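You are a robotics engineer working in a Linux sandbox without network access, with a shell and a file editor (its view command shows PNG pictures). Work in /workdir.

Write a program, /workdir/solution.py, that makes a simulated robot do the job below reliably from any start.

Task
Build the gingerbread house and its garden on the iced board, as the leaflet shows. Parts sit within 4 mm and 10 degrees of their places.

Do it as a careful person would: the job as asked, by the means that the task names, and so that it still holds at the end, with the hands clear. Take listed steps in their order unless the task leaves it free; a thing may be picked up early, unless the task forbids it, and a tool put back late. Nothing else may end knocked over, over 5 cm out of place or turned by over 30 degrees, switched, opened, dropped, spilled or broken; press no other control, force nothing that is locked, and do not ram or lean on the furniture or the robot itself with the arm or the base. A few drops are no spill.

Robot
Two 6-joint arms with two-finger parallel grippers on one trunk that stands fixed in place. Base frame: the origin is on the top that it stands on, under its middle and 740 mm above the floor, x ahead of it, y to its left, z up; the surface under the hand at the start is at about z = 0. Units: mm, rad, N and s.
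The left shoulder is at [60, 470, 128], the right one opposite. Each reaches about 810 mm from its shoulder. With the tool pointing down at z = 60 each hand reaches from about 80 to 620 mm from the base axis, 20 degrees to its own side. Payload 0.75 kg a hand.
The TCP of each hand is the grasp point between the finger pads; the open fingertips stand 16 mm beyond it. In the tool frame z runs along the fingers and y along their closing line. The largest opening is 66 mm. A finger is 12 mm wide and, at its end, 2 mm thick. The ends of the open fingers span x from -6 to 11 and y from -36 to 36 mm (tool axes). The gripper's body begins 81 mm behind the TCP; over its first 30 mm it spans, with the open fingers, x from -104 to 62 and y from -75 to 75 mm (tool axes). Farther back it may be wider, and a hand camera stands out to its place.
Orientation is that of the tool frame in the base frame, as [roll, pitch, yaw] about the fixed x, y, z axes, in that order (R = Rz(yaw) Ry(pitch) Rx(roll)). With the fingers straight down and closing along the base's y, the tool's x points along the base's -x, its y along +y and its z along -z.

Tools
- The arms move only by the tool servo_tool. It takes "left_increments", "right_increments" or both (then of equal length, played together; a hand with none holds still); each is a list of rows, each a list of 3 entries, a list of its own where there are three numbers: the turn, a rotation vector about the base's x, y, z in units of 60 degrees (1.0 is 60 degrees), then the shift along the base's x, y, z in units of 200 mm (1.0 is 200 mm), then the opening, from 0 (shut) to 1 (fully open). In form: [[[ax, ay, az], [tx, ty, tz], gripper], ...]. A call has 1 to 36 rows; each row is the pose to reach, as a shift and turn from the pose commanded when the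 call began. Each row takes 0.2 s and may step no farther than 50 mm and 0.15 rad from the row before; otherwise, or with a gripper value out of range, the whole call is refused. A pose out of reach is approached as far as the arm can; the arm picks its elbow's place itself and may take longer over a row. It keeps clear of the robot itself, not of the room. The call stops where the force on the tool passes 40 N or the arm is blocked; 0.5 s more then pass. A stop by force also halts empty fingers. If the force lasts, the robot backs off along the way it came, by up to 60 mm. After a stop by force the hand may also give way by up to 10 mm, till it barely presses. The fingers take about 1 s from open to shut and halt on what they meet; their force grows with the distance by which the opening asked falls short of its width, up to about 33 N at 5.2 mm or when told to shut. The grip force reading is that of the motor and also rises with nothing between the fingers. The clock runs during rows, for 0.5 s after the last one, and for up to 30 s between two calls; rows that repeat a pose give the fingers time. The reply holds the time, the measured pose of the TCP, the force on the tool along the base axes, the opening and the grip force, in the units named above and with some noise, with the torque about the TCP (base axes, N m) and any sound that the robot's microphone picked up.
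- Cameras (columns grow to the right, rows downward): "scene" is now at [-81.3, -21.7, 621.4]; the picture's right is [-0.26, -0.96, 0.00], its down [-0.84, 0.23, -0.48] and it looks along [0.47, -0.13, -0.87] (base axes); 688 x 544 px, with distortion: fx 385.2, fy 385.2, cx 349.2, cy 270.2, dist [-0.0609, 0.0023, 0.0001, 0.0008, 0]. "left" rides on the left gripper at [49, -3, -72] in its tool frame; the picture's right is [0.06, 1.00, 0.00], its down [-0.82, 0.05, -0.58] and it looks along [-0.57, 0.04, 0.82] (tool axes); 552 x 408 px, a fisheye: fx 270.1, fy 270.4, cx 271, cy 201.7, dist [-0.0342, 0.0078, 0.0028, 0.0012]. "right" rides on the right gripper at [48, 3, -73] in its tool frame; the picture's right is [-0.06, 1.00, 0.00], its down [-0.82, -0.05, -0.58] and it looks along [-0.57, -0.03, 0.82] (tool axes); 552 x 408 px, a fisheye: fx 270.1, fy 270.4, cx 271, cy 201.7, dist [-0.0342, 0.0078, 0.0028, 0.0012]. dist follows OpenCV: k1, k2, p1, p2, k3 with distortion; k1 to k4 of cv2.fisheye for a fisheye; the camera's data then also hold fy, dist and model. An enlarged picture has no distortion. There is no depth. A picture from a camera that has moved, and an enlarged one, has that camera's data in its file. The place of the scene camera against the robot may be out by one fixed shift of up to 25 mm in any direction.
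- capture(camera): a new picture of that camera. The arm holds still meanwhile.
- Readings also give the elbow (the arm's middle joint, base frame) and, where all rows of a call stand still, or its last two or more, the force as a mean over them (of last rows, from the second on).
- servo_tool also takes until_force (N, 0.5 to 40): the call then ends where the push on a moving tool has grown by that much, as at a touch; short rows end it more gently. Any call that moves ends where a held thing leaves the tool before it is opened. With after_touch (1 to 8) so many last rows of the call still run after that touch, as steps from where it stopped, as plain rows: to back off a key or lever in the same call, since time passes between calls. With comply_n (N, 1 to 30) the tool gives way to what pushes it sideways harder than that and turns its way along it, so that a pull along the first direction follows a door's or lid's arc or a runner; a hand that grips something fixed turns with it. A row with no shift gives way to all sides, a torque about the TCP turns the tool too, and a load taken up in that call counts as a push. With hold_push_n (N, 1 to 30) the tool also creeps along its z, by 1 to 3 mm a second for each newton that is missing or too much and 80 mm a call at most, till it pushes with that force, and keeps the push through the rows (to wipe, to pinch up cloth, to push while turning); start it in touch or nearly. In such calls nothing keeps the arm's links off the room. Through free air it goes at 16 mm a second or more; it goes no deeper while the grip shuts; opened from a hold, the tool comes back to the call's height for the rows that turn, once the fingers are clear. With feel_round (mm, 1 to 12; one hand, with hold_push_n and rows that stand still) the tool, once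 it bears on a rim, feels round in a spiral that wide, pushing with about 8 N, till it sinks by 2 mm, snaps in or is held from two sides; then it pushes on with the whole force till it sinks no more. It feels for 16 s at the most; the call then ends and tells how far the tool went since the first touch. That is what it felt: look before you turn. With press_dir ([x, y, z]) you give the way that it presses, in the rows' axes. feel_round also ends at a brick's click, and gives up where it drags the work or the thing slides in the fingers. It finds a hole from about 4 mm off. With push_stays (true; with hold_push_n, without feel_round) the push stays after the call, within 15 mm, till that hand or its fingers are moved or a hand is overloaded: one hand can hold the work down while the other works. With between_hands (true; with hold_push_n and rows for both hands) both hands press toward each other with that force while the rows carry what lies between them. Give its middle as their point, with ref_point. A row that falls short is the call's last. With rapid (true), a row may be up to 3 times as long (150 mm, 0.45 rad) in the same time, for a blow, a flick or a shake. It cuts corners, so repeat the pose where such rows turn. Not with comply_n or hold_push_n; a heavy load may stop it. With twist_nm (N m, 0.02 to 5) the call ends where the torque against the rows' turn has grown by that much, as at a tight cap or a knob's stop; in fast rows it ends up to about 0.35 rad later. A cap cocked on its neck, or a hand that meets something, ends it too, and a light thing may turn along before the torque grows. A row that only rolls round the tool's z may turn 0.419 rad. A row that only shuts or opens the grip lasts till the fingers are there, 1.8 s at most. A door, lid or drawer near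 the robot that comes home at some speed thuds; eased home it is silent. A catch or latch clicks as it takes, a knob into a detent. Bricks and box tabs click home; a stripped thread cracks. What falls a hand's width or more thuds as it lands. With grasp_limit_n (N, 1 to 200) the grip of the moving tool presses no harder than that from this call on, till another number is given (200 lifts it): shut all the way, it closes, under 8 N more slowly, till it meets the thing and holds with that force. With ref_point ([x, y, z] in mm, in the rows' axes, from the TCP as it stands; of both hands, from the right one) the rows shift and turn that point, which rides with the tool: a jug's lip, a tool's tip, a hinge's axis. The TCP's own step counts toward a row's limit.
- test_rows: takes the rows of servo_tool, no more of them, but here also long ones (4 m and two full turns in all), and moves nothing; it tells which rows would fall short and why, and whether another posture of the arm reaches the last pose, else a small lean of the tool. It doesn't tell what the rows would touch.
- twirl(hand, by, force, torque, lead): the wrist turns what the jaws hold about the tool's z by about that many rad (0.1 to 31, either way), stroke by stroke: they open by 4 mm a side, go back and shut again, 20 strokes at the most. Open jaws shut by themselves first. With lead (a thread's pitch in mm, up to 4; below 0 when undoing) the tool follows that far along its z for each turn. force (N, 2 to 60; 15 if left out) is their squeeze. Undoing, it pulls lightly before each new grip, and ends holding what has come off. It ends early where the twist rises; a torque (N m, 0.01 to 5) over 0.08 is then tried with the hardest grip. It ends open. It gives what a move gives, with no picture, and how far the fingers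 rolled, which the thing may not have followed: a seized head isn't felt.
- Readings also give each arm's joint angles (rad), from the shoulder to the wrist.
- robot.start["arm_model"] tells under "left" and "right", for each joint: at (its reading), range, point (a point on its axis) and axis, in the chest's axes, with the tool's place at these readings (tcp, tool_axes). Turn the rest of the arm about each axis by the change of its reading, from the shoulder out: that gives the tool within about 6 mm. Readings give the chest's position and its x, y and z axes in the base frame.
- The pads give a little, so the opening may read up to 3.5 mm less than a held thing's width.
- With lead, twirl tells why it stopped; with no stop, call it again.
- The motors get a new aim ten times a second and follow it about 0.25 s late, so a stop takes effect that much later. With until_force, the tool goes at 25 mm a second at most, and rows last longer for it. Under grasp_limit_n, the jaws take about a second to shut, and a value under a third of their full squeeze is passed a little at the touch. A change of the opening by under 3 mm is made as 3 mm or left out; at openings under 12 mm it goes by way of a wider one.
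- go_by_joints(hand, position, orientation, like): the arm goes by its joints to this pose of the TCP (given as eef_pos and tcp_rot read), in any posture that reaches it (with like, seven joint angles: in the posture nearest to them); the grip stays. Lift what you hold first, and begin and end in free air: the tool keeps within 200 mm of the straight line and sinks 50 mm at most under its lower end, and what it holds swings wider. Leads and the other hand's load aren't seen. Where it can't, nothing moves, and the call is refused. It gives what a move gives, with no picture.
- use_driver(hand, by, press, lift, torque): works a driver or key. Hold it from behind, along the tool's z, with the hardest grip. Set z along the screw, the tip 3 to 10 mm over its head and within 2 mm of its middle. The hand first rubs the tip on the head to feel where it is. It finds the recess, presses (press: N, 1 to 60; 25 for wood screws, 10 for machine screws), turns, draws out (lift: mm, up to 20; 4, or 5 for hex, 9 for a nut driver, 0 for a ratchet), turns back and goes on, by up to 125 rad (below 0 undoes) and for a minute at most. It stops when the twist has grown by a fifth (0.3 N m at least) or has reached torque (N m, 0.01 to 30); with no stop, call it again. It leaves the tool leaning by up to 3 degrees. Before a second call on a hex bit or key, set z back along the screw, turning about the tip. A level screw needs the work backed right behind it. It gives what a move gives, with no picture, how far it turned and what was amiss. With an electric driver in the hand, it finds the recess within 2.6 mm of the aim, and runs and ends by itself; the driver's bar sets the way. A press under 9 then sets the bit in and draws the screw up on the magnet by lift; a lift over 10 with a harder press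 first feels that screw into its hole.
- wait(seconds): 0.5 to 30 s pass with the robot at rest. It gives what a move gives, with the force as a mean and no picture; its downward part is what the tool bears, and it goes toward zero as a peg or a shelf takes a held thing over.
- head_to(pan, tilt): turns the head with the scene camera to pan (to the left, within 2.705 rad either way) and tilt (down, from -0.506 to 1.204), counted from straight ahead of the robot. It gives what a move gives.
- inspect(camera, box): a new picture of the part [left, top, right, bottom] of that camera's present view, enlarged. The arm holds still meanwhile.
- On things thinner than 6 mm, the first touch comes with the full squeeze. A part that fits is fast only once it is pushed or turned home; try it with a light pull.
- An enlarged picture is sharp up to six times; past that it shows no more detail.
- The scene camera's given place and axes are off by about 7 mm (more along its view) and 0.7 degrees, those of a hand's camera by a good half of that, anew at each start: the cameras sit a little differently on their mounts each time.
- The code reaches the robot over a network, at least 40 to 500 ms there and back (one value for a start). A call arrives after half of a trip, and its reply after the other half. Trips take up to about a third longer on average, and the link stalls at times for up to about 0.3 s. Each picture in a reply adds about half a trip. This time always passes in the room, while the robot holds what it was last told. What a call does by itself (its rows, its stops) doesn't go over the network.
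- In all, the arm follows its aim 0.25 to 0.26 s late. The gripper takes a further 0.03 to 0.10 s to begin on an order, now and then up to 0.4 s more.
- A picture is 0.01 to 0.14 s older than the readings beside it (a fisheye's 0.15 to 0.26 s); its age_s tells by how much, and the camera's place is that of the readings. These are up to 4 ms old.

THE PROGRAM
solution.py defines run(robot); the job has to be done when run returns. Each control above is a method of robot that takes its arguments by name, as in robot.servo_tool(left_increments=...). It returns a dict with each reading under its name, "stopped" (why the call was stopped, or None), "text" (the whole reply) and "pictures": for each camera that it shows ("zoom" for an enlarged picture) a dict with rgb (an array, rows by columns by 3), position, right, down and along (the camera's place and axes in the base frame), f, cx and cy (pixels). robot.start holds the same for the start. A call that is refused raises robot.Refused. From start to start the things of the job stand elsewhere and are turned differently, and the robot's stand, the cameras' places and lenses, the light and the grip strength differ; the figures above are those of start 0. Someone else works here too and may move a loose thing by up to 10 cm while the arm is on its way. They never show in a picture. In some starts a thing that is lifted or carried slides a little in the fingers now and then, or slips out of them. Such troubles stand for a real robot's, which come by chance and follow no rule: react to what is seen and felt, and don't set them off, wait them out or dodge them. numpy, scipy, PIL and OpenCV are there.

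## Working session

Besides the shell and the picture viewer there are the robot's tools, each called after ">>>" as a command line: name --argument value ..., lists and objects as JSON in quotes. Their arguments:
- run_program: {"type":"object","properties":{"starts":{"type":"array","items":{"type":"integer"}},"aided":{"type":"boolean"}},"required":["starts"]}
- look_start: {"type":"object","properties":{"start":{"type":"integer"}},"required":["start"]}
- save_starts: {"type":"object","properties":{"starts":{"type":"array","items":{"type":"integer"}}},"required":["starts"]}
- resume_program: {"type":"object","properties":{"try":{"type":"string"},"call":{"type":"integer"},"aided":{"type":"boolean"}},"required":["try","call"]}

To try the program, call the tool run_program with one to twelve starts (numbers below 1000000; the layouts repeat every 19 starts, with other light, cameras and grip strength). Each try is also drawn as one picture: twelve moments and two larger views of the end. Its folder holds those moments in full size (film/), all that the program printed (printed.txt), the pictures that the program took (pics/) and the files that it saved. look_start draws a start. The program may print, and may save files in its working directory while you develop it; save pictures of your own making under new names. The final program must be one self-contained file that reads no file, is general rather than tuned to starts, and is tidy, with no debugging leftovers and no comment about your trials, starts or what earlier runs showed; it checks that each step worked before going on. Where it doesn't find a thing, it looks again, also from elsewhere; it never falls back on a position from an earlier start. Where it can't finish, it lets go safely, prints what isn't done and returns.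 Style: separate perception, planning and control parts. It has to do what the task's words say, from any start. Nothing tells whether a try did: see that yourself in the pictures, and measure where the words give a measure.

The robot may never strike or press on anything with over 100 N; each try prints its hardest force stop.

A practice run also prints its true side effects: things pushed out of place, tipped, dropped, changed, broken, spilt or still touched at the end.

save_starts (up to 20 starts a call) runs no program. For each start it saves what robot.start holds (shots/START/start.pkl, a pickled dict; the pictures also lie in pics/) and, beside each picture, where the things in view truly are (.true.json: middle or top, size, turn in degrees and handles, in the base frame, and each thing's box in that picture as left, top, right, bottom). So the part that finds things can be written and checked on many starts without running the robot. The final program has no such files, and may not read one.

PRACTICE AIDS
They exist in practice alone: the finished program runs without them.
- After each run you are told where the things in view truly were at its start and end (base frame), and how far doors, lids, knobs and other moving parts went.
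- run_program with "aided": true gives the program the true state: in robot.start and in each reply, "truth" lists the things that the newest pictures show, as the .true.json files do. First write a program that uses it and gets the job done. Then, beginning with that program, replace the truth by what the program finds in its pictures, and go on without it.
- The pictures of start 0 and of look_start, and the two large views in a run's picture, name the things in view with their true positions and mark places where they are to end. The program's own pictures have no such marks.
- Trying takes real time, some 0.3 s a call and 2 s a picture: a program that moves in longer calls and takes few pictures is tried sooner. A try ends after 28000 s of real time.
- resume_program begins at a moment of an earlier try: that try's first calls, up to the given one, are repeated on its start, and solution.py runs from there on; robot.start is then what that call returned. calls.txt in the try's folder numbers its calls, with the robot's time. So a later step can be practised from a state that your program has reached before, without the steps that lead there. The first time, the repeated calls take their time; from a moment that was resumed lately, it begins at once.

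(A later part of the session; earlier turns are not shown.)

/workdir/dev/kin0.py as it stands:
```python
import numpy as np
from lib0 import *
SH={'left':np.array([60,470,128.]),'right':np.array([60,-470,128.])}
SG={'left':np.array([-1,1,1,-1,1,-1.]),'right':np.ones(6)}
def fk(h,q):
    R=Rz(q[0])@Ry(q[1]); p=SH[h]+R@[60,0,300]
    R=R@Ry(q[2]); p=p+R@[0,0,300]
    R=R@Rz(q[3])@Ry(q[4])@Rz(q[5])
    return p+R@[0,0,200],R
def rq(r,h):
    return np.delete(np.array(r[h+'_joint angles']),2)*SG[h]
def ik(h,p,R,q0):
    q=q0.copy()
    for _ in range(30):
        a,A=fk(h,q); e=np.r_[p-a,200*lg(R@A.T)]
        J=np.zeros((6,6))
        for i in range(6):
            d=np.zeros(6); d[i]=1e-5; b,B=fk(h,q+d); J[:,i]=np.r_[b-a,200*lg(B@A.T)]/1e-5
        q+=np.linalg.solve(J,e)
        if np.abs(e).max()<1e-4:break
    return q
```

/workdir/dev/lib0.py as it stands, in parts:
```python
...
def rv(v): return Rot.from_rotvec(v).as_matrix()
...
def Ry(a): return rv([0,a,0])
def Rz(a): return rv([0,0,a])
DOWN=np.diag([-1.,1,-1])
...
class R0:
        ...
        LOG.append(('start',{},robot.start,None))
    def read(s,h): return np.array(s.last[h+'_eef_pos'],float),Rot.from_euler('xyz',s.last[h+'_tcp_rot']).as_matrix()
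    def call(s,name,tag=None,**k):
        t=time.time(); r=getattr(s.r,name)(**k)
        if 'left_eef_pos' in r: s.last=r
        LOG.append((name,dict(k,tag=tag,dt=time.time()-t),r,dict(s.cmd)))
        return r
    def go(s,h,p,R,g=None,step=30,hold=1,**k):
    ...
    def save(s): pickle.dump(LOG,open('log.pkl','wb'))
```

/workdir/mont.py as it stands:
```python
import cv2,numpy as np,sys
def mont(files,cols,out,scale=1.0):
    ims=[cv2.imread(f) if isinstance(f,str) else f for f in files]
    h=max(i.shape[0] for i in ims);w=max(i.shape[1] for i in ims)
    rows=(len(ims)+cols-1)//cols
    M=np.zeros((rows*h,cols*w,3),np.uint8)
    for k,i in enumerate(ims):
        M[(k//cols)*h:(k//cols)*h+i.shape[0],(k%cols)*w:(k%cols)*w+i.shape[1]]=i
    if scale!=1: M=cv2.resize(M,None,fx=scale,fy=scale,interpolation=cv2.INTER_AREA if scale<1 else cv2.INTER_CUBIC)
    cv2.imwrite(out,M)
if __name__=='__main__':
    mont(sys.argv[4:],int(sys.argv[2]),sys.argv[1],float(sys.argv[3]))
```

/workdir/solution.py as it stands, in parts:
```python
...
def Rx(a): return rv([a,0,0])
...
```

```bash
cd /workdir; cat >> dev/kin0.py <<'E'
def gj(a,h,p,R):
    e=Rot.from_matrix(R).as_euler('xyz')
    r=a.call('go_by_joints',hand=h,position=list(map(float,p)),orientation=list(map(float,e)))
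    a.cmd[h]=(np.array(p,float),R)
def zoomat(a,p,half,tag):
    c=a.r.start['pictures']['scene']
    d=np.array(p)-c['position']; x=d@c['right']/(d@c['along']); y=d@c['down']/(d@c['along']); r2=x*x+y*y; k=1+c['dist'][0]*r2+c['dist'][1]*r2*r2
    u=c['cx']+c['f']*x*k; v=c['cy']+c['f']*y*k; s=half*c['f']/(d@c['along'])
    return a.call('inspect',tag=tag,camera='scene',box=[max(0,int(u-s*1.27)),max(0,int(v-s)),min(688,int(u+s*1.27)),min(544,int(v+s))])
def hand(a,h,tag,box=(130,40,420,330)):
    return a.call('inspect',tag=tag,camera=h,box=list(box))
E
cat dev/lib0.py > solution.py; grep -v "^from lib0" dev/kin0.py >> solution.py; cat >> solution.py <<'E'
def run(robot):
    a=R0(robot)
    T=robot.start['truth']
    print(type(T), list(T)[:3] if isinstance(T,dict) else T[0])
    if isinstance(T,dict): T=T.get('things',T)
    def find(n,k=0): return sorted([t for t in T if n in t['name']],key=lambda t:t['centre'][0])[k]
    for h,n,k,drop in (('left','wall',0,1),('left','door',0,1),('left','window',0,1),('right','fence',0,1),('right','d man',0,1),('right','tree',0,1)):
        t=find(n,k); c=np.array(t['centre']); top=t['foot_top_z'][1]
        sg=1 if h=='left' else -1
        R=Rz(np.radians(t['yaw']+90)-sg*np.pi/2)@DOWN
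        p=np.r_[c[:2],top-(6 if n=='fence' else 10)]
        a.g[h]=.45
        a.go(h,[300,sg*300,230],DOWN); gj(a,h,p+[0,0,100],R)
        a.go(h,p+[0,0,35],R,step=15)
        e=a.read(h)[0]-a.cmd[h][0]
        hand(a,h,n+' pre')
        a.go(h,p-e,R,step=10)
        hand(a,h,n+' at')
        r=a.go(h,p-e,R,g=0,hold=4); print('grip',r[h+'_grip_width'],r[h+'_finger_force'])
        a.go(h,p+[0,0,130],R,step=20)
        r=hand(a,h,n+' held')
        P=np.array([280,sg*170,260.])
        for j,RR in enumerate((Ry(.4)@Rz(-sg*np.pi/2-sg*-.35)@DOWN,Ry(.4)@Rz(sg*np.pi/2+sg*.35)@DOWN)):
            gj(a,h,P,RR)
            r=zoomat(a,P+RR[:,2]*(t['size'][2]/2-10),max(t['size'][2]*.75,45),n+' show')
            print([x for x in r['truth'] if n in x['name'] and x['centre'][2]>120])
        a.go(h,P,DOWN)
        D={'wall':[200,20,130],'door':[200,200,130],'window':[200,330,200],'fence':[300,-250,60],'d man':[80,-330,100],'tree':[260,-420,140]}[n]
        a.go(h,[D[0],D[1],230],DOWN); a.go(h,D,DOWN); r=a.go(h,D,DOWN,g=.6,hold=5); print([l for l in r['text'].split('\n') if not l.startswith(('left','right','chest','head'))])
        a.go(h,[300,sg*400,230],DOWN)
    a.save()
E
```

```text
(no output)
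```

>>> run_program --starts '[2]' --aided true

```text
start 2: the program crashed; ended at 65 s after 38 calls; force stops 0; side effects: none; picture: runs/005_start2/film.png
truly, at the start (base frame, mm): iced cake board middle [194.0, -145.0, 11.0], turned -93.0 degrees; window gable middle [463.0, 84.0, 62.0], turned -84.0 degrees; door gable middle [422.0, 79.0, 62.0], turned -84.0 degrees; gingerbread wall middle [338.0, 70.0, 40.0], turned -84.0 degrees; gingerbread wall middle [380.0, 75.0, 40.0], turned -84.0 degrees; gingerbread roof middle [413.0, 237.0, 10.0], turned -5.0 degrees; gingerbread roof middle [78.0, 129.0, 10.0], turned -86.0 degrees; gingerbread chimney middle [293.0, 258.0, 20.0], turned -70.0 degrees; gingerbread tree middle [459.0, -352.0, 50.0], turned -96.0 degrees; gingerbread tree middle [501.0, -356.0, 50.0], turned -96.0 degrees; gingerbread man middle [418.0, -347.0, 44.0], turned -96.0 degrees; sugar snowman middle [436.0, -206.0, 24.0], turned 97.0 degrees; gingerbread fence middle [334.0, -338.0, 29.0], turned -96.0 degrees; gingerbread fence middle [376.0, -343.0, 29.0], turned -96.0 degrees; red gumdrop middle [182.0, -319.0, 9.0], turned -10.0 degrees; red gumdrop middle [422.0, -58.0, 9.0], turned -92.0 degrees
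truly, at the end (base frame, mm): iced cake board middle [194.0, -145.0, 11.0], turned -93.0 degrees; window gable middle [465.0, 83.0, 62.0], turned -84.0 degrees; door gable middle [282.0, 193.0, 68.0], turned -2.0 degrees; gingerbread wall middle [235.0, 8.0, 30.0], turned 0.0 degrees; gingerbread wall middle [381.0, 75.0, 40.0], turned -84.0 degrees; gingerbread roof middle [413.0, 237.0, 10.0], turned -5.0 degrees; gingerbread roof middle [78.0, 129.0, 10.0], turned -86.0 degrees; gingerbread chimney middle [293.0, 258.0, 20.0], turned -70.0 degrees; gingerbread tree middle [459.0, -352.0, 50.0], turned -96.0 degrees; gingerbread tree middle [501.0, -356.0, 50.0], turned -96.0 degrees; gingerbread man middle [418.0, -347.0, 44.0], turned -96.0 degrees; sugar snowman middle [436.0, -206.0, 24.0], turned 97.0 degrees; gingerbread fence middle [334.0, -338.0, 29.0], turned -96.0 degrees; gingerbread fence middle [376.0, -343.0, 29.0], turned -96.0 degrees; red gumdrop middle [182.0, -319.0, 9.0], turned -10.0 degrees; red gumdrop middle [422.0, -58.0, 9.0], turned -92.0 degrees
0. 130.] err [ 0.4 -2.4 -2.7] [ 0.49  0.29 -0.09] F [0.6, -1.6, 2.3] None []
left [200.  20. 130.] err [ 0.4 -2.  -5.6] [ 0.61  0.29 -0.09] F [0.9, -1.5, 1.9] None []
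['time_s: 28.5']
left [300. 400. 230.] err [ -0.6   0.2 -11.5] [ 0.38  1.72 -0.03] F [0.6, -0.3, -3.9] None []
left [300. 300. 230.] err [-0.9  2.4 -5.4] [ 0.38  0.69 -0.09] F [-4.5, 3.8, -2.4] None []
left [422.  79. 139.] err [  0.5   0.1 -23.7] [1.94 1.8  0.11] F [10.1, -10.7, 2.0] None []
left [421.5  78.9 127.7] err [  0.2   1.  -25.5] [1.99 1.92 0.12] F [10.8, -12.5, 1.6] None []
left [421.5  78.9 127.7] err [ -0.4   1.  -25. ] [1.93 1.91 0.12] F [8.6, -8.6, 0.2] None []
grip 4.6 32.8
left [422.  79. 234.] err [ -0.3   0.6 -24. ] [0.62 0.68 0.2 ] F [-6.9, 7.1, -3.3] None []
[{'name': 'door gable', 'centre': [270.0, 166.0, 203.0], 'size': [148.0, 7.0, 104.0], 'yaw': -70.0, 'tilt': 19, 'foot_top_z': [143.0, 263.0]}]
[{'name': 'door gable', 'centre': [270.0, 161.0, 210.0], 'size': [148.0, 7.0, 104.0], 'yaw': 108.0, 'tilt': 21, 'foot_top_z': [144.0, 276.0]}]
left [280. 170. 260.] err [  2.   -3.5 -11.9] [1.81 1.5  0.35] F [5.9, -8.0, 4.0] None []
left [200. 200. 230.] err [ 1.  -2.1 -9.2] [1.69 0.98 0.08] F [4.0, -5.9, 2.5] None []
left [200. 200. 130.] err [-1.7  2.2 -0.9] [ 0.21  0.23 -0.03] F [-0.7, -0.4, 2.5] None []
left [200. 200. 130.] err [-1.1  2.9 -2. ] [ 0.32 -0.   -0.09] F [0.1, -0.8, 2.3] None []
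['time_s: 60.0']
left [300. 400. 230.] err [-2.6  1.8 -7.4] [ 0.61  1.32 -0.04] F [-0.6, -0.5, -5.1] None []
left [300. 300. 230.] err [-3.1  1.7 -6.1] [ 0.72  0.69 -0.04] F [-4.0, 3.5, -3.2] None []
Traceback (most recent call last):
  File "solution.py", line 74, in run
    a.go(h,[300,sg*300,230],DOWN); gj(a,h,p+[0,0,100],R)
                                   ~~^^^^^^^^^^^^^^^^^^^
  File "solution.py", line 53, in gj
    r=a.call('go_by_joints',hand=h,position=list(map(float,p)),orientation=list(map(float,e)))
  File "solution.py", line 16, in call
    t=time.time(); r=getattr(s.r,name)(**k)
                     ~~~~~~~~~~~~~~~~~^^^^^
Refused: it found no way there; nothing moved
```

```bash
cd /workdir; d=$(ls -d runs/* | tail -1); echo $d; grep -v "^left\|^right" $d/printed.txt | cut -c1-330; cd dev; python3 - <<E
from kin0 import *
L=pickle.load(open('../$d/log.pkl','rb'))
import sys; sys.path.append('..')
from mont import mont
mont([r['pictures']['zoom']['rgb'][:,:,::-1] for n,k,r,c in L if 'show' in str(k.get('tag'))],4,'../v/a.png',.72)
mont([r['pictures']['zoom']['rgb'][:,:,::-1] for s in (' pre',' at',' held') for n,k,r,c in L if str(k.get('tag')).endswith(s)],6,'../v/b.png',.6)
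E
```

```text
runs/005_start2
<class 'list'> {'name': 'iced cake board', 'centre': [194.0, -145.0, 11.0], 'size': [264.0, 230.0, 22.0], 'yaw': -93.0, 'tilt': 0, 'foot_top_z': [0.0, 22.0]}
grip 4.3 32.7
[{'name': 'gingerbread wall', 'centre': [276.0, 167.0, 224.0], 'size': [77.0, 7.0, 60.0], 'yaw': -70.0, 'tilt': 20, 'foot_top_z': [189.0, 260.0]}]
[{'name': 'gingerbread wall', 'centre': [279.0, 156.0, 230.0], 'size': [77.0, 7.0, 60.0], 'yaw': 109.0, 'tilt': 20, 'foot_top_z': [194.0, 267.0]}]
['time_s: 28.5']
grip 4.6 32.8
[{'name': 'door gable', 'centre': [270.0, 166.0, 203.0], 'size': [148.0, 7.0, 104.0], 'yaw': -70.0, 'tilt': 19, 'foot_top_z': [143.0, 263.0]}]
[{'name': 'door gable', 'centre': [270.0, 161.0, 210.0], 'size': [148.0, 7.0, 104.0], 'yaw': 108.0, 'tilt': 21, 'foot_top_z': [144.0, 276.0]}]
['time_s: 60.0']
Traceback (most recent call last):
  File "solution.py", line 74, in run
    a.go(h,[300,sg*300,230],DOWN); gj(a,h,p+[0,0,100],R)
                                   ~~^^^^^^^^^^^^^^^^^^^
  File "solution.py", line 53, in gj
    r=a.call('go_by_joints',hand=h,position=list(map(float,p)),orientation=list(map(float,e)))
  File "solution.py", line 16, in call
    t=time.time(); r=getattr(s.r,name)(**k)
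                     ~~~~~~~~~~~~~~~~~^^^^^
Refused: it found no way there; nothing movedTraceback (most recent call last):
  File "<stdin>", line 2, in <module>
FileNotFoundError: [Errno 2] No such file or directory: '../runs/005_start2/log.pkl'
```

```bash
cd /workdir; python3 - <<'E'
s=open('solution.py').read()
s=s.replace("def run(robot):\n    a=R0(robot)","def run(robot):\n    a=R0(robot)\n    try: main(robot,a)\n    finally: a.save()\ndef main(robot,a):")
s=s.replace("R=Rz(np.radians(t['yaw']+90)-sg*np.pi/2)@DOWN","TL=.35 if n=='window' else 0; R=Rz(np.radians(t['yaw']+90))@Rx(-sg*TL)@Rz(-sg*np.pi/2)@DOWN")
s=s.replace("p=np.r_[c[:2],top-(6 if n=='fence' else 10)]","p=np.r_[c[:2],top-(6 if n=='fence' else 10)+(10 if h=='left' else 0)]")
s=s.replace("'door':[200,200,130]","'door':[200,150,200]")
s=s.replace("a.go(h,[300,sg*400,230],DOWN)","a.go(h,[D[0],D[1],230],DOWN); a.go(h,[300,sg*400,230],DOWN)")
open('solution.py','w').write(s)
E
```

```text
(no output)
```

>>> run_program --starts '[2]' --aided true

```text
start 2: the program ran to its end; ended at 192 s after 114 calls; force stops 0; side effects: none; picture: runs/006_start2/film.png
truly, at the start (base frame, mm): iced cake board middle [194.0, -145.0, 11.0], turned -93.0 degrees; window gable middle [463.0, 84.0, 62.0], turned -84.0 degrees; door gable middle [422.0, 79.0, 62.0], turned -84.0 degrees; gingerbread wall middle [338.0, 70.0, 40.0], turned -84.0 degrees; gingerbread wall middle [380.0, 75.0, 40.0], turned -84.0 degrees; gingerbread roof middle [413.0, 237.0, 10.0], turned -5.0 degrees; gingerbread roof middle [78.0, 129.0, 10.0], turned -86.0 degrees; gingerbread chimney middle [293.0, 258.0, 20.0], turned -70.0 degrees; gingerbread tree middle [459.0, -352.0, 50.0], turned -96.0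 degrees; gingerbread tree middle [501.0, -356.0, 50.0], turned -96.0 degrees; gingerbread man middle [418.0, -347.0, 44.0], turned -96.0 degrees; sugar snowman middle [436.0, -206.0, 24.0], turned 97.0 degrees; gingerbread fence middle [334.0, -338.0, 29.0], turned -96.0 degrees; gingerbread fence middle [376.0, -343.0, 29.0], turned -96.0 degrees; red gumdrop middle [182.0, -319.0, 9.0], turned -10.0 degrees; red gumdrop middle [422.0, -58.0, 9.0], turned -92.0 degrees
truly, at the end (base frame, mm): iced cake board middle [194.0, -145.0, 11.0], turned -93.0 degrees; window gable middle [188.0, 376.0, 3.0], turned 21.0 degrees; door gable middle [277.0, 49.0, 15.0], turned 71.0 degrees; gingerbread wall middle [234.0, -10.0, 16.0], turned -8.0 degrees; gingerbread wall middle [381.0, 75.0, 40.0], turned -84.0 degrees; gingerbread roof middle [413.0, 237.0, 10.0], turned -5.0 degrees; gingerbread roof middle [78.0, 129.0, 10.0], turned -86.0 degrees; gingerbread chimney middle [293.0, 258.0, 20.0], turned -70.0 degrees; gingerbread tree middle [348.0, -422.0, 17.0], turned -3.0 degrees; gingerbread tree middle [499.0, -354.0, 50.0], turned -94.0 degrees; gingerbread man middle [89.0, -310.0, 34.0], turned -179.0 degrees; sugar snowman middle [436.0, -206.0, 24.0], turned 97.0 degrees; gingerbread fence middle [310.0, -242.0, 31.0], turned -180.0 degrees; gingerbread fence middle [374.0, -344.0, 29.0], turned -95.0 degrees; red gumdrop middle [182.0, -319.0, 9.0], turned -10.0 degrees; red gumdrop middle [422.0, -58.0, 9.0], turned -92.0 degrees
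7, 3.5] None []
right [ 418.6 -346.7   70.1] err [-1.4 -0.4 -3. ] [-0.14  0.34  0.03] F [-3.0, -1.0, 1.6] None []
grip 4.6 32.5
right [ 418. -347.  199.] err [ -1.2  -1.  -16.1] [-1.06  2.51 -0.11] F [-0.4, -1.3, -5.4] None []
[{'name': 'gingerbread man', 'centre': [267.0, -167.0, 223.0], 'size': [49.0, 7.0, 68.0], 'yaw': -109.0, 'tilt': 21, 'foot_top_z': [187.0, 260.0]}]
[{'name': 'gingerbread man', 'centre': [268.0, -160.0, 223.0], 'size': [49.0, 7.0, 68.0], 'yaw': 72.0, 'tilt': 21, 'foot_top_z': [186.0, 259.0]}]
right [ 280. -170.  260.] err [  2.1   2.9 -11.7] [-1.52  1.32 -0.3 ] F [5.6, 6.7, 3.9] None []
right [  80. -330.  230.] err [16.1 13.6 -0.8] [-0.26  0.17 -0.03] F [2.3, 4.4, 2.4] None []
right [  80. -330.  100.] err [ 15.2  11.4 125. ] [-0.89  0.29 -0.02] F [2.3, 3.2, 4.8] None []
right [  80. -330.  100.] err [ 15.1  11.4 124.9] [-0.89  0.29 -0.02] F [0.1, -0.1, 0.8] None []
['time_s: 156.6', 'heard: thud']
right [  80. -330.  230.] err [15.1 11.4 -5.1] [-0.89  0.29 -0.02] F [0.6, -0.8, 0.0] None []
right [ 300. -400.  230.] err [12.8 10.9 -8.5] [-0.72  1.2  -0.08] F [-5.0, -1.4, -4.0] None []
right [ 300. -300.  230.] err [13.8  7.8 -8.4] [-1.01  0.97 -0.03] F [-5.6, -4.2, -3.7] None []
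right [ 459. -352.  115.] err [-1.  -0.3 -0.3] [-0.22  0.11  0.09] F [1.6, 0.3, 2.9] None []
right [ 460.  -351.7   80.3] err [ 0.7  0.5 -1.2] [-0.15  0.22  0.2 ] F [2.4, 0.5, 3.0] None []
right [ 460.  -351.7   80.3] err [-0.6  0.1 -4.5] [-0.22  0.63  0.14] F [1.8, 0.8, 4.0] None []
grip 4.3 33.3
right [ 459. -352.  210.] err [  0.2  -0.8 -21. ] [-0.84  2.48  0.06] F [-0.7, 0.6, -4.5] None []
[{'name': 'gingerbread tree', 'centre': [267.0, -166.0, 220.0], 'size': [50.0, 7.0, 80.0], 'yaw': -109.0, 'tilt': 21, 'foot_top_z': [178.0, 261.0]}]
[{'name': 'gingerbread tree', 'centre': [267.0, -162.0, 223.0], 'size': [50.0, 7.0, 80.0], 'yaw': 72.0, 'tilt': 21, 'foot_top_z': [181.0, 264.0]}]
right [ 280. -170.  260.] err [  3.    3.6 -12.2] [-1.58  1.32 -0.36] F [7.3, 7.6, 4.6] None []
right [ 260. -420.  230.] err [ 2.3  1.2 -1.8] [-0.2   0.57 -0.2 ] F [5.0, 2.5, 2.9] None []
right [ 260. -420.  140.] err [-0.1  2.1  2.2] [ 0.03 -0.   -0.09] F [0.9, -0.6, 4.7] None []
right [ 260. -420.  140.] err [-0.7  2.1  1.6] [ 0.03  0.11 -0.09] F [0.2, 0.0, 2.7] None []
['time_s: 189.2']
right [ 260. -420.  230.] err [-1.   1.9 -7.1] [-0.43  1.6  -0.09] F [0.5, -0.2, -4.4] None []
right [ 300. -400.  230.] err [-5.2 -0.5 -3.6] [-0.32  1.09 -0.09] F [-5.0, -2.0, -2.6] None []
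```

```bash
cd /workdir; d=$(ls -d runs/* | tail -1); echo $d; grep -v "^left\|^right" $d/printed.txt | cut -c1-200; cd dev; python3 - <<E
from kin0 import *
L=pickle.load(open('../$d/log.pkl','rb'))
import sys; sys.path.append('..')
from mont import mont
mont([r['pictures']['zoom']['rgb'][:,:,::-1] for n,k,r,c in L if 'show' in str(k.get('tag'))],4,'../v/a.png',.72)
mont([r['pictures']['zoom']['rgb'][:,:,::-1] for s in (' pre',' at',' held') for n,k,r,c in L if str(k.get('tag')).endswith(s)],6,'../v/b.png',.6)
E
```

```text
runs/006_start2
<class 'list'> {'name': 'iced cake board', 'centre': [194.0, -145.0, 11.0], 'size': [264.0, 230.0, 22.0], 'yaw': -93.0, 'tilt': 0, 'foot_top_z': [0.0, 22.0]}
grip 4.3 32.9
[{'name': 'gingerbread wall', 'centre': [273.0, 168.0, 214.0], 'size': [77.0, 7.0, 60.0], 'yaw': -70.0, 'tilt': 19, 'foot_top_z': [179.0, 250.0]}]
[{'name': 'gingerbread wall', 'centre': [275.0, 157.0, 221.0], 'size': [77.0, 7.0, 60.0], 'yaw': 109.0, 'tilt': 20, 'foot_top_z': [185.0, 257.0]}]
['time_s: 28.3']
grip 4.6 33.0
[{'name': 'door gable', 'centre': [262.0, 166.0, 183.0], 'size': [148.0, 7.0, 104.0], 'yaw': -69.0, 'tilt': 19, 'foot_top_z': [124.0, 242.0]}]
[{'name': 'door gable', 'centre': [261.0, 164.0, 186.0], 'size': [148.0, 7.0, 104.0], 'yaw': 108.0, 'tilt': 22, 'foot_top_z': [119.0, 252.0]}]
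['time_s: 60.7']
grip 4.6 33.1
[{'name': 'window gable', 'centre': [262.0, 183.0, 193.0], 'size': [148.0, 7.0, 104.0], 'yaw': -75.0, 'tilt': 32, 'foot_top_z': [115.0, 272.0]}]
[{'name': 'window gable', 'centre': [271.0, 146.0, 197.0], 'size': [148.0, 7.0, 104.0], 'yaw': 114.0, 'tilt': 18, 'foot_top_z': [138.0, 257.0]}]
['time_s: 92.2']
grip 5.0 33.1
[{'name': 'gingerbread fence', 'centre': [271.0, -168.0, 237.0], 'size': [58.0, 7.0, 38.0], 'yaw': -109.0, 'tilt': 21, 'foot_top_z': [215.0, 260.0]}]
[{'name': 'gingerbread fence', 'centre': [273.0, -160.0, 237.0], 'size': [58.0, 7.0, 38.0], 'yaw': 72.0, 'tilt': 21, 'foot_top_z': [214.0, 259.0]}]
['time_s: 124.1']
grip 4.6 32.5
[{'name': 'gingerbread man', 'centre': [267.0, -167.0, 223.0], 'size': [49.0, 7.0, 68.0], 'yaw': -109.0, 'tilt': 21, 'foot_top_z': [187.0, 260.0]}]
[{'name': 'gingerbread man', 'centre': [268.0, -160.0, 223.0], 'size': [49.0, 7.0, 68.0], 'yaw': 72.0, 'tilt': 21, 'foot_top_z': [186.0, 259.0]}]
['time_s: 156.6', 'heard: thud']
grip 4.3 33.3
[{'name': 'gingerbread tree', 'centre': [267.0, -166.0, 220.0], 'size': [50.0, 7.0, 80.0], 'yaw': -109.0, 'tilt': 21, 'foot_top_z': [178.0, 261.0]}]
[{'name': 'gingerbread tree', 'centre': [267.0, -162.0, 223.0], 'size': [50.0, 7.0, 80.0], 'yaw': 72.0, 'tilt': 21, 'foot_top_z': [181.0, 264.0]}]
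['time_s: 189.2']
```

View /workdir/v/a.png

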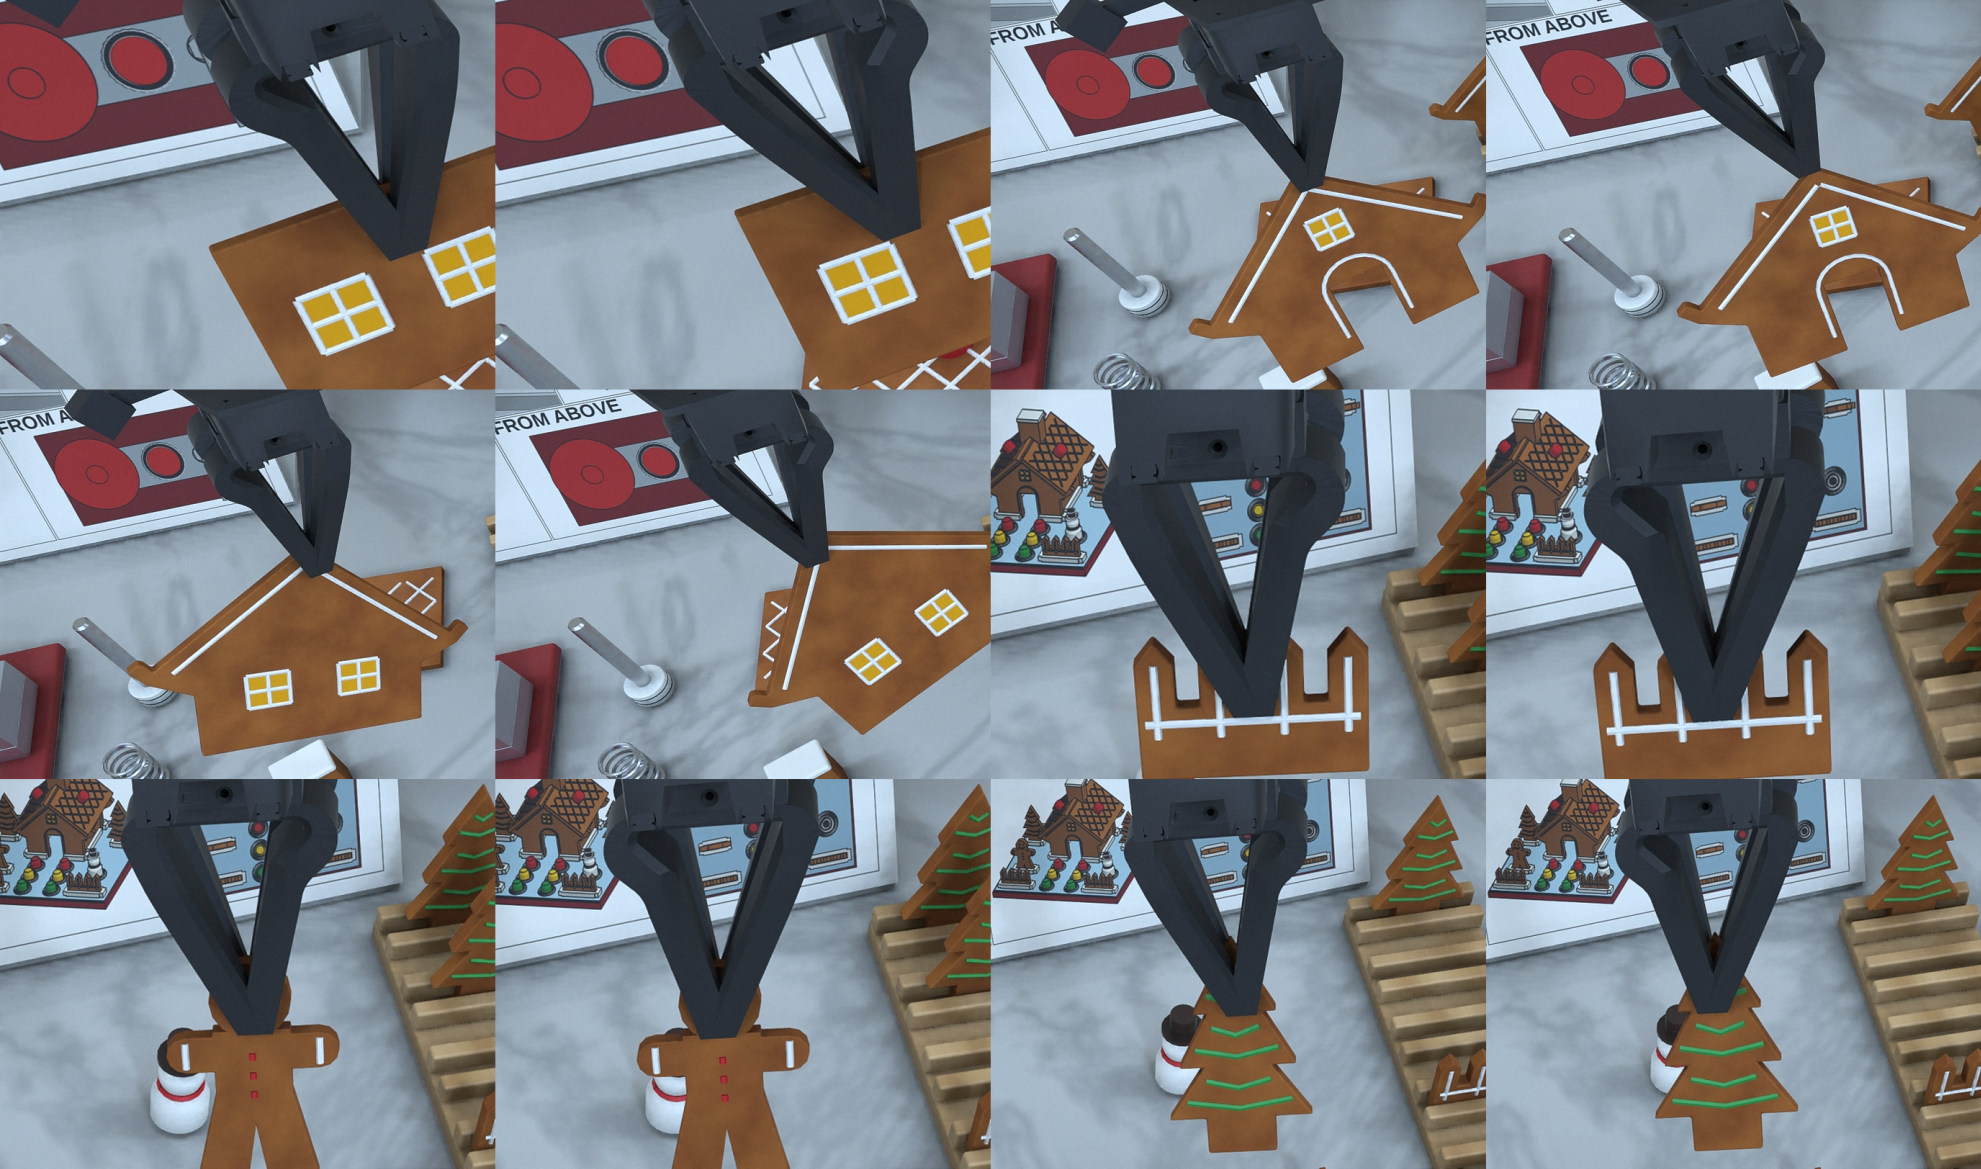

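View /workdir/v/b.png

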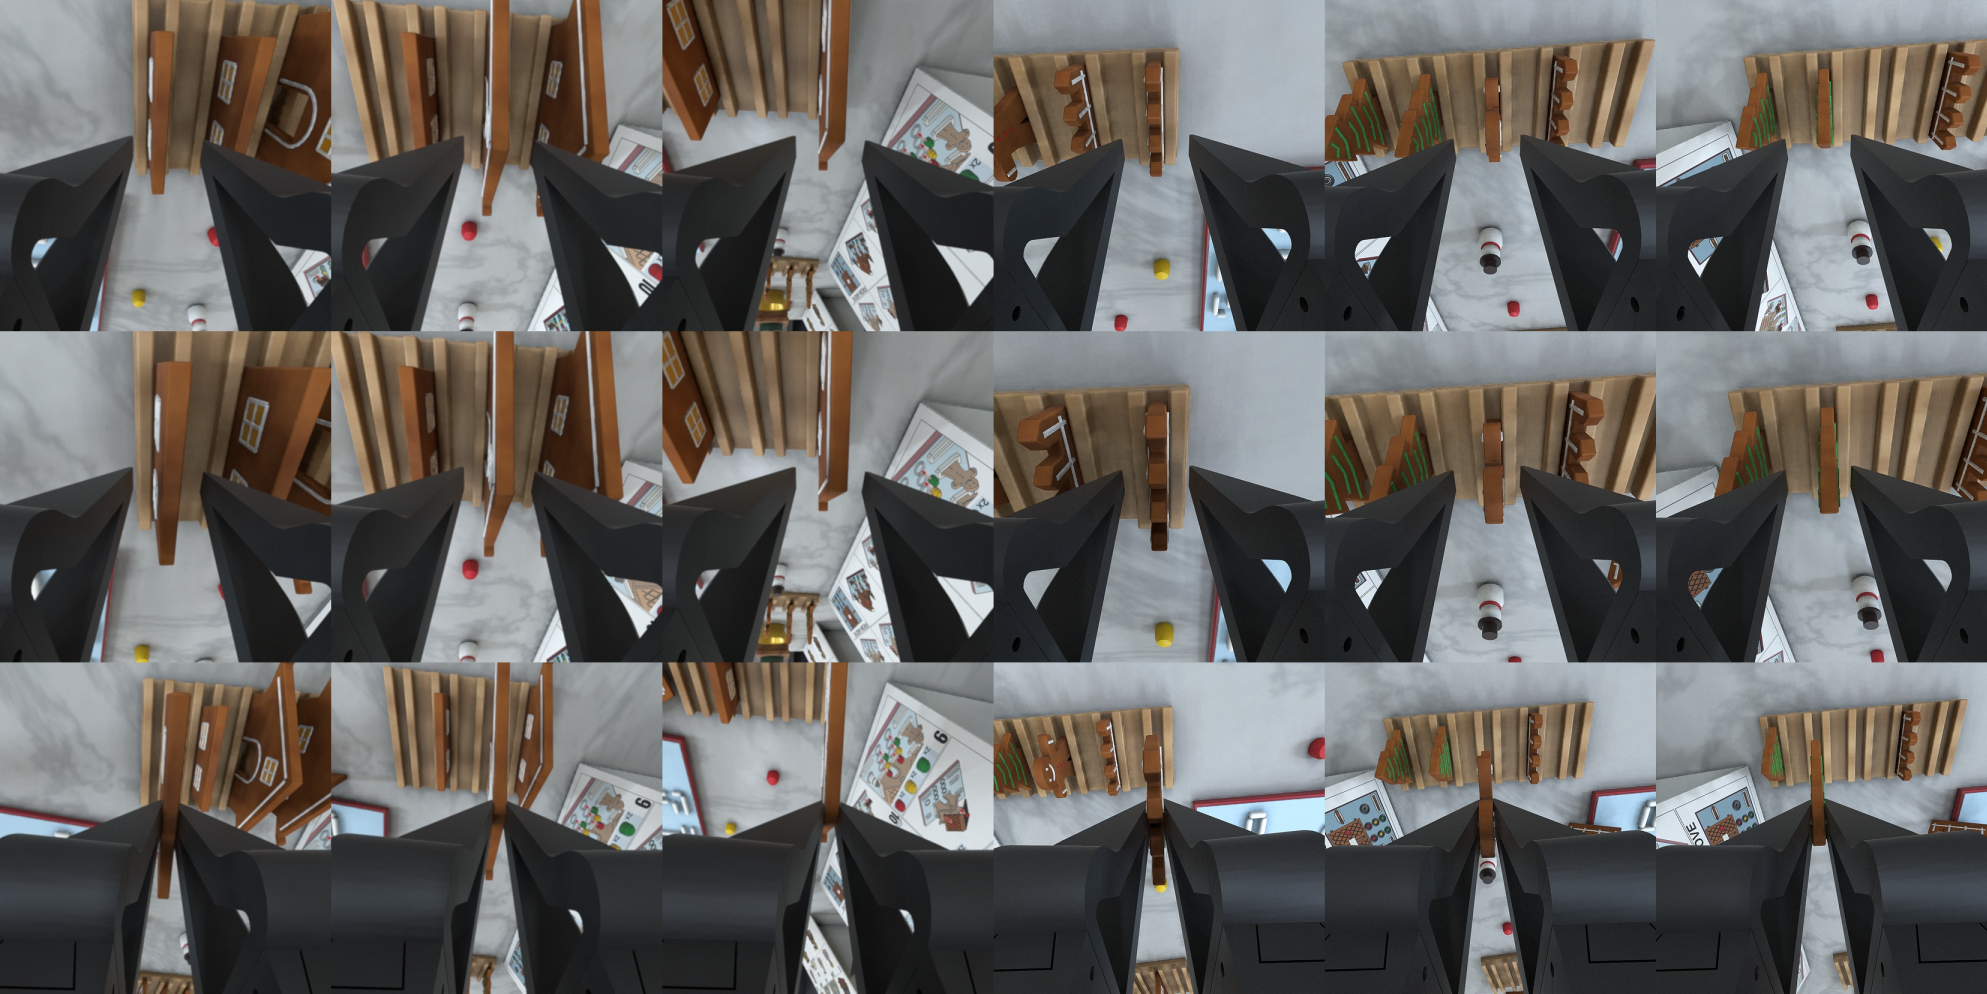

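```bash
cd /workdir/dev; cat > rect.py <<'E'
from kin0 import *
import sys; sys.path.append('..')
from mont import mont
def proj(p,X):
    d=X-p['position']; z=d@p['along']; return np.stack([p['cx']+p['f']*(d@p['right'])/z,p['cy']+p['f']*(d@p['down'])/z],-1)
def rect(p,o,u,v,x0,x1,y0,y1,s,grid=10):
    xs=np.arange(x0,x1,1/s); ys=np.arange(y1,y0,-1/s)
    X=o+xs[None,:,None]*u+ys[:,None,None]*v
    m=proj(p,X).astype(np.float32)
    im=cv2.remap(p['rgb'][:,:,::-1].copy(),m[...,0],m[...,1],cv2.INTER_CUBIC)
    ov=im.copy()
    for x in range(int(np.ceil(x0/grid))*grid,int(x1),grid):
        c=int(round((x-x0)*s)); cv2.line(ov,(c,0),(c,im.shape[0]),(255,255,0),1); cv2.putText(im,str(x),(c+1,10),0,.35,(0,0,255))
    for y in range(int(np.ceil(y0/grid))*grid,int(y1),grid):
        c=int(round((y1-y)*s)); cv2.line(ov,(0,c),(im.shape[1],c),(255,255,0),1); cv2.putText(im,str(y),(0,c-2),0,.35,(0,0,255))
    return cv2.addWeighted(im,.7,ov,.3,0)
if __name__=='__main__':
    L=pickle.load(open('../runs/006_start2/log.pkl','rb'))
    out=[]
    for i,(n,k,r,c) in enumerate(L):
        if 'show' in str(k.get('tag')):
            nm=k['tag'][:-5]; t=[x for x in r['truth'] if nm in x['name'] and x['centre'][2]>120][0]
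            h='left' if nm in('wall','door','window') else 'right'
            R=Rot.from_euler('xyz',L[i-1][2][h+'_tcp_rot']).as_matrix()
            nrm=R[:,1]*(1 if R[0,1]<0 else -1); v=-R[:,2]; u=np.cross(v,nrm)
            if nm=='window':
                sg=-1 if len(out)%2 else 1
                Q=rv(nrm*.35*-sg); u,v=Q@u,Q@v
            w,_,H=t['size']; s=700/max(w+20,H+20)
            out.append(rect(r['pictures']['zoom'],np.array(t['centre'])+nrm*3-v*H/2,u,v,-w/2-10,w/2+10,-10,H+10,s))
    mont([out[i] for i in (0,2,4,6,8,10)],3,'../v/a.png')
E
python3 rect.py
```

```text
(no output)
```

View /workdir/v/a.png

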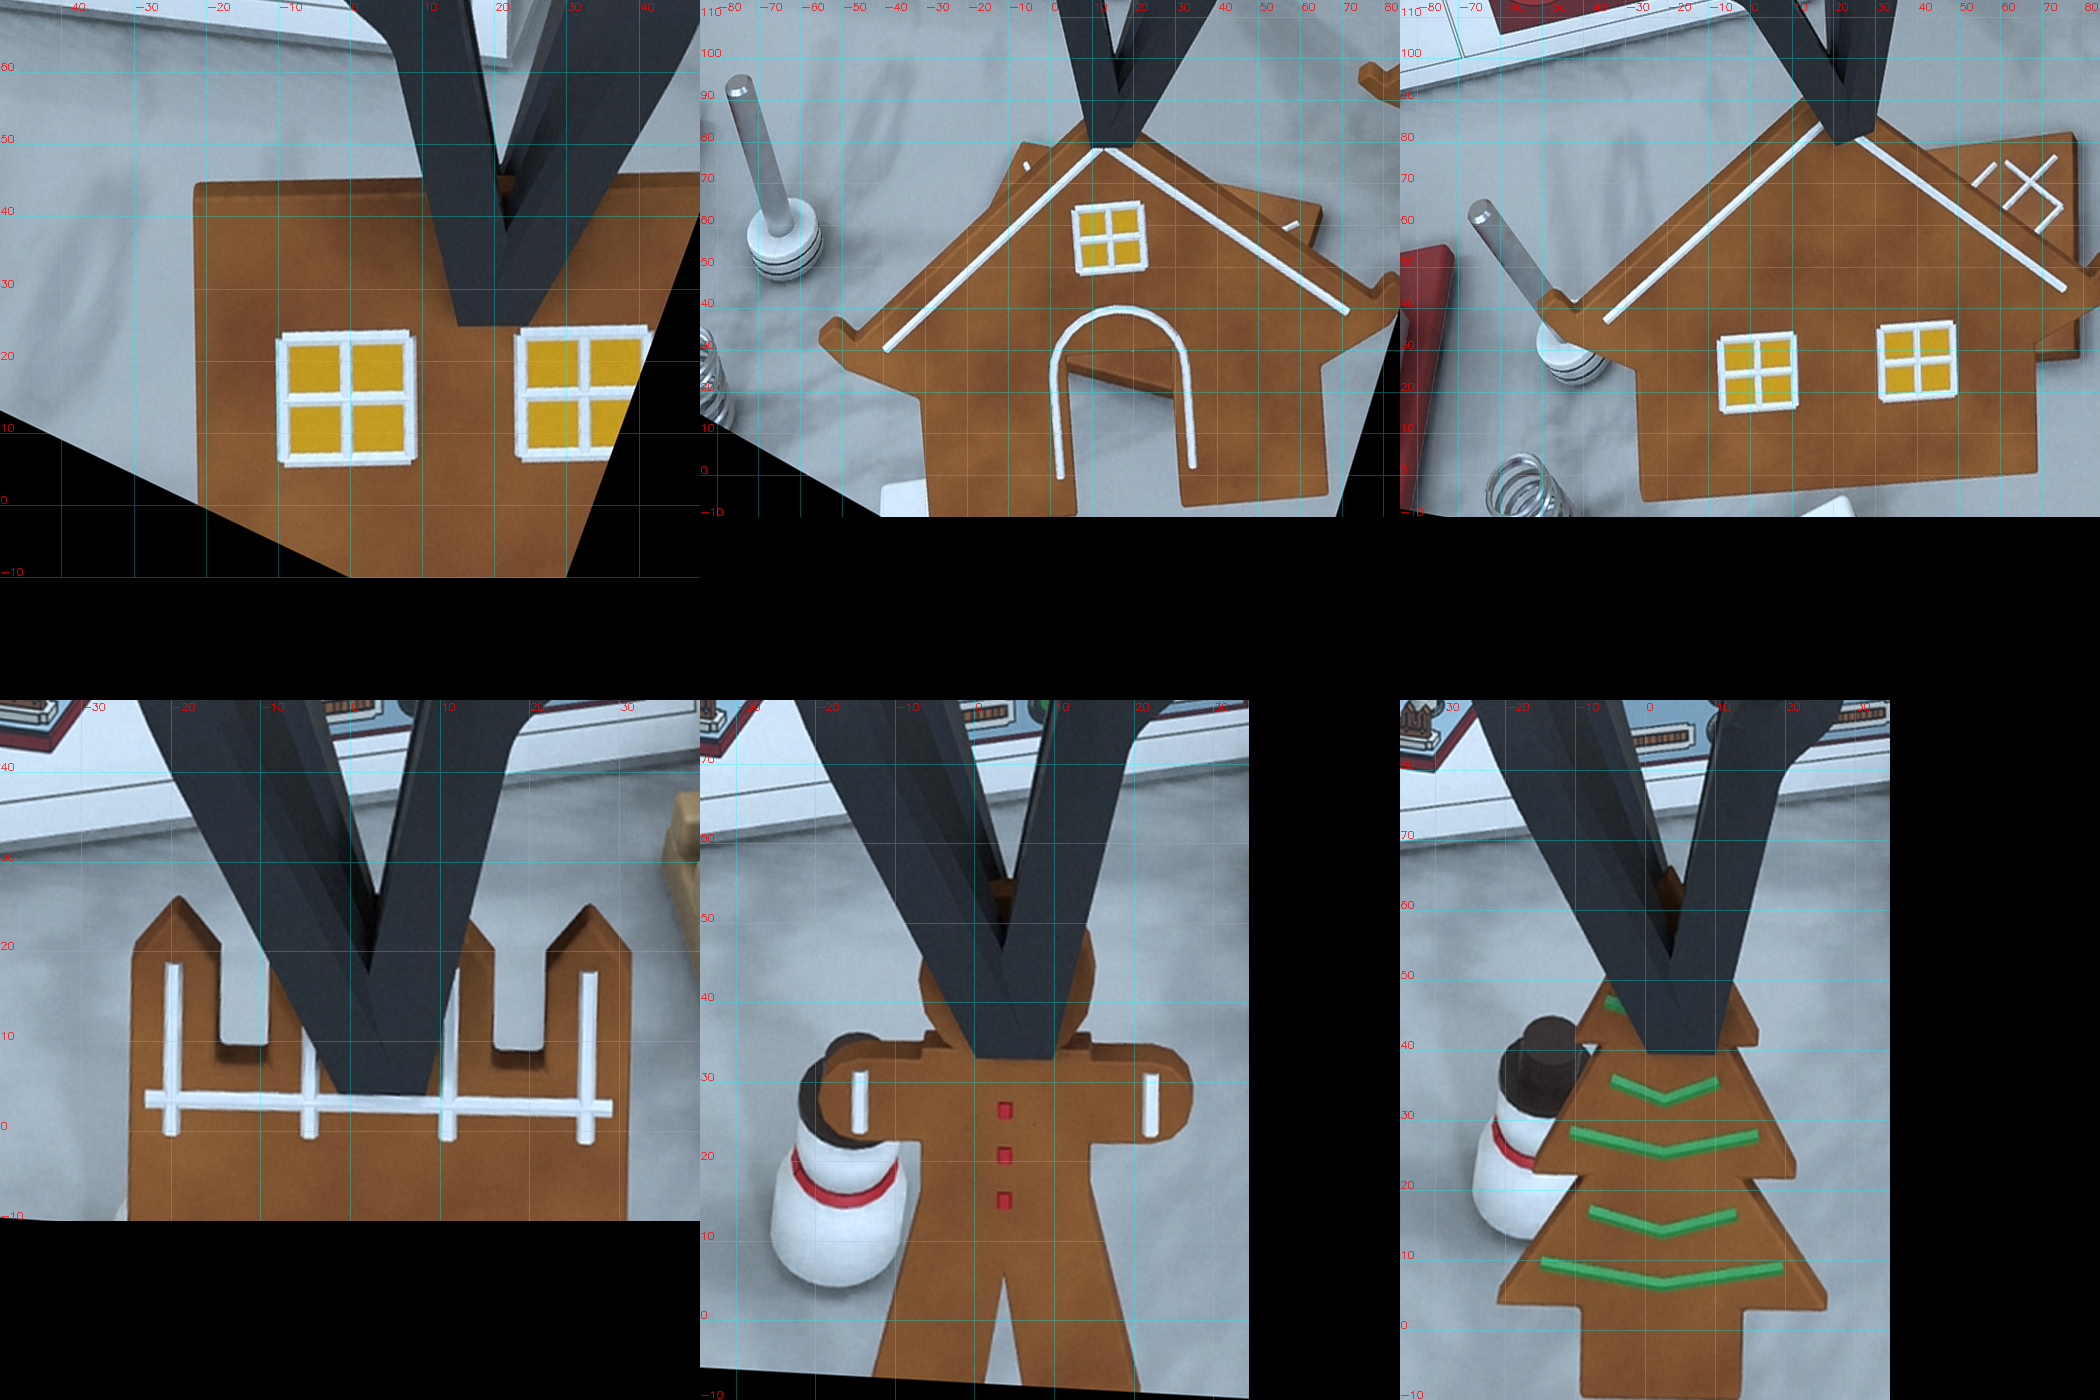

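```bash
cd /workdir/dev; python3 - <<'E'
from rect import *
L=pickle.load(open('../runs/004_start2/log.pkl','rb'))
p=[r for n,k,r,c in L if k.get('tag')=='board'][0]['pictures']['zoom']
im=p['rgb'].astype(float); m=((im[...,2]/(im[...,0]+1)>1.45)&(im[...,2]>120)).astype(np.uint8)
c=max(cv2.findContours(m,0,1)[0],key=cv2.contourArea); q=cv2.approxPolyDP(cv2.convexHull(c),8,True)[:,0].astype(float); print(q)
q=q[np.argsort(np.arctan2(*(q-q.mean(0)).T[::-1]))]
O=np.array([[-130,113,13],[130,113,13],[130,-113,13],[-130,-113,13.]])
K=np.array([[p['f'],0,p['cx']],[0,p['f'],p['cy']],[0,0,1]])
ok,r,t=cv2.solvePnP(O,q,K,None); R=cv2.Rodrigues(r)[0]
P=dict(p,position=(-R.T@t)[:,0],right=R[0],down=R[1],along=R[2]); print(P['position'])
cv2.imwrite('../v/a.png',rect(P,np.array([0,0,19.]),np.eye(3)[0],np.eye(3)[1],-140,140,-125,125,4.5))
E
```

```text
[[517.  69.]
 [652. 417.]
 [160. 525.]
 [ 92. 149.]]
[-114.36964427 -298.33167743  659.38181319]
```

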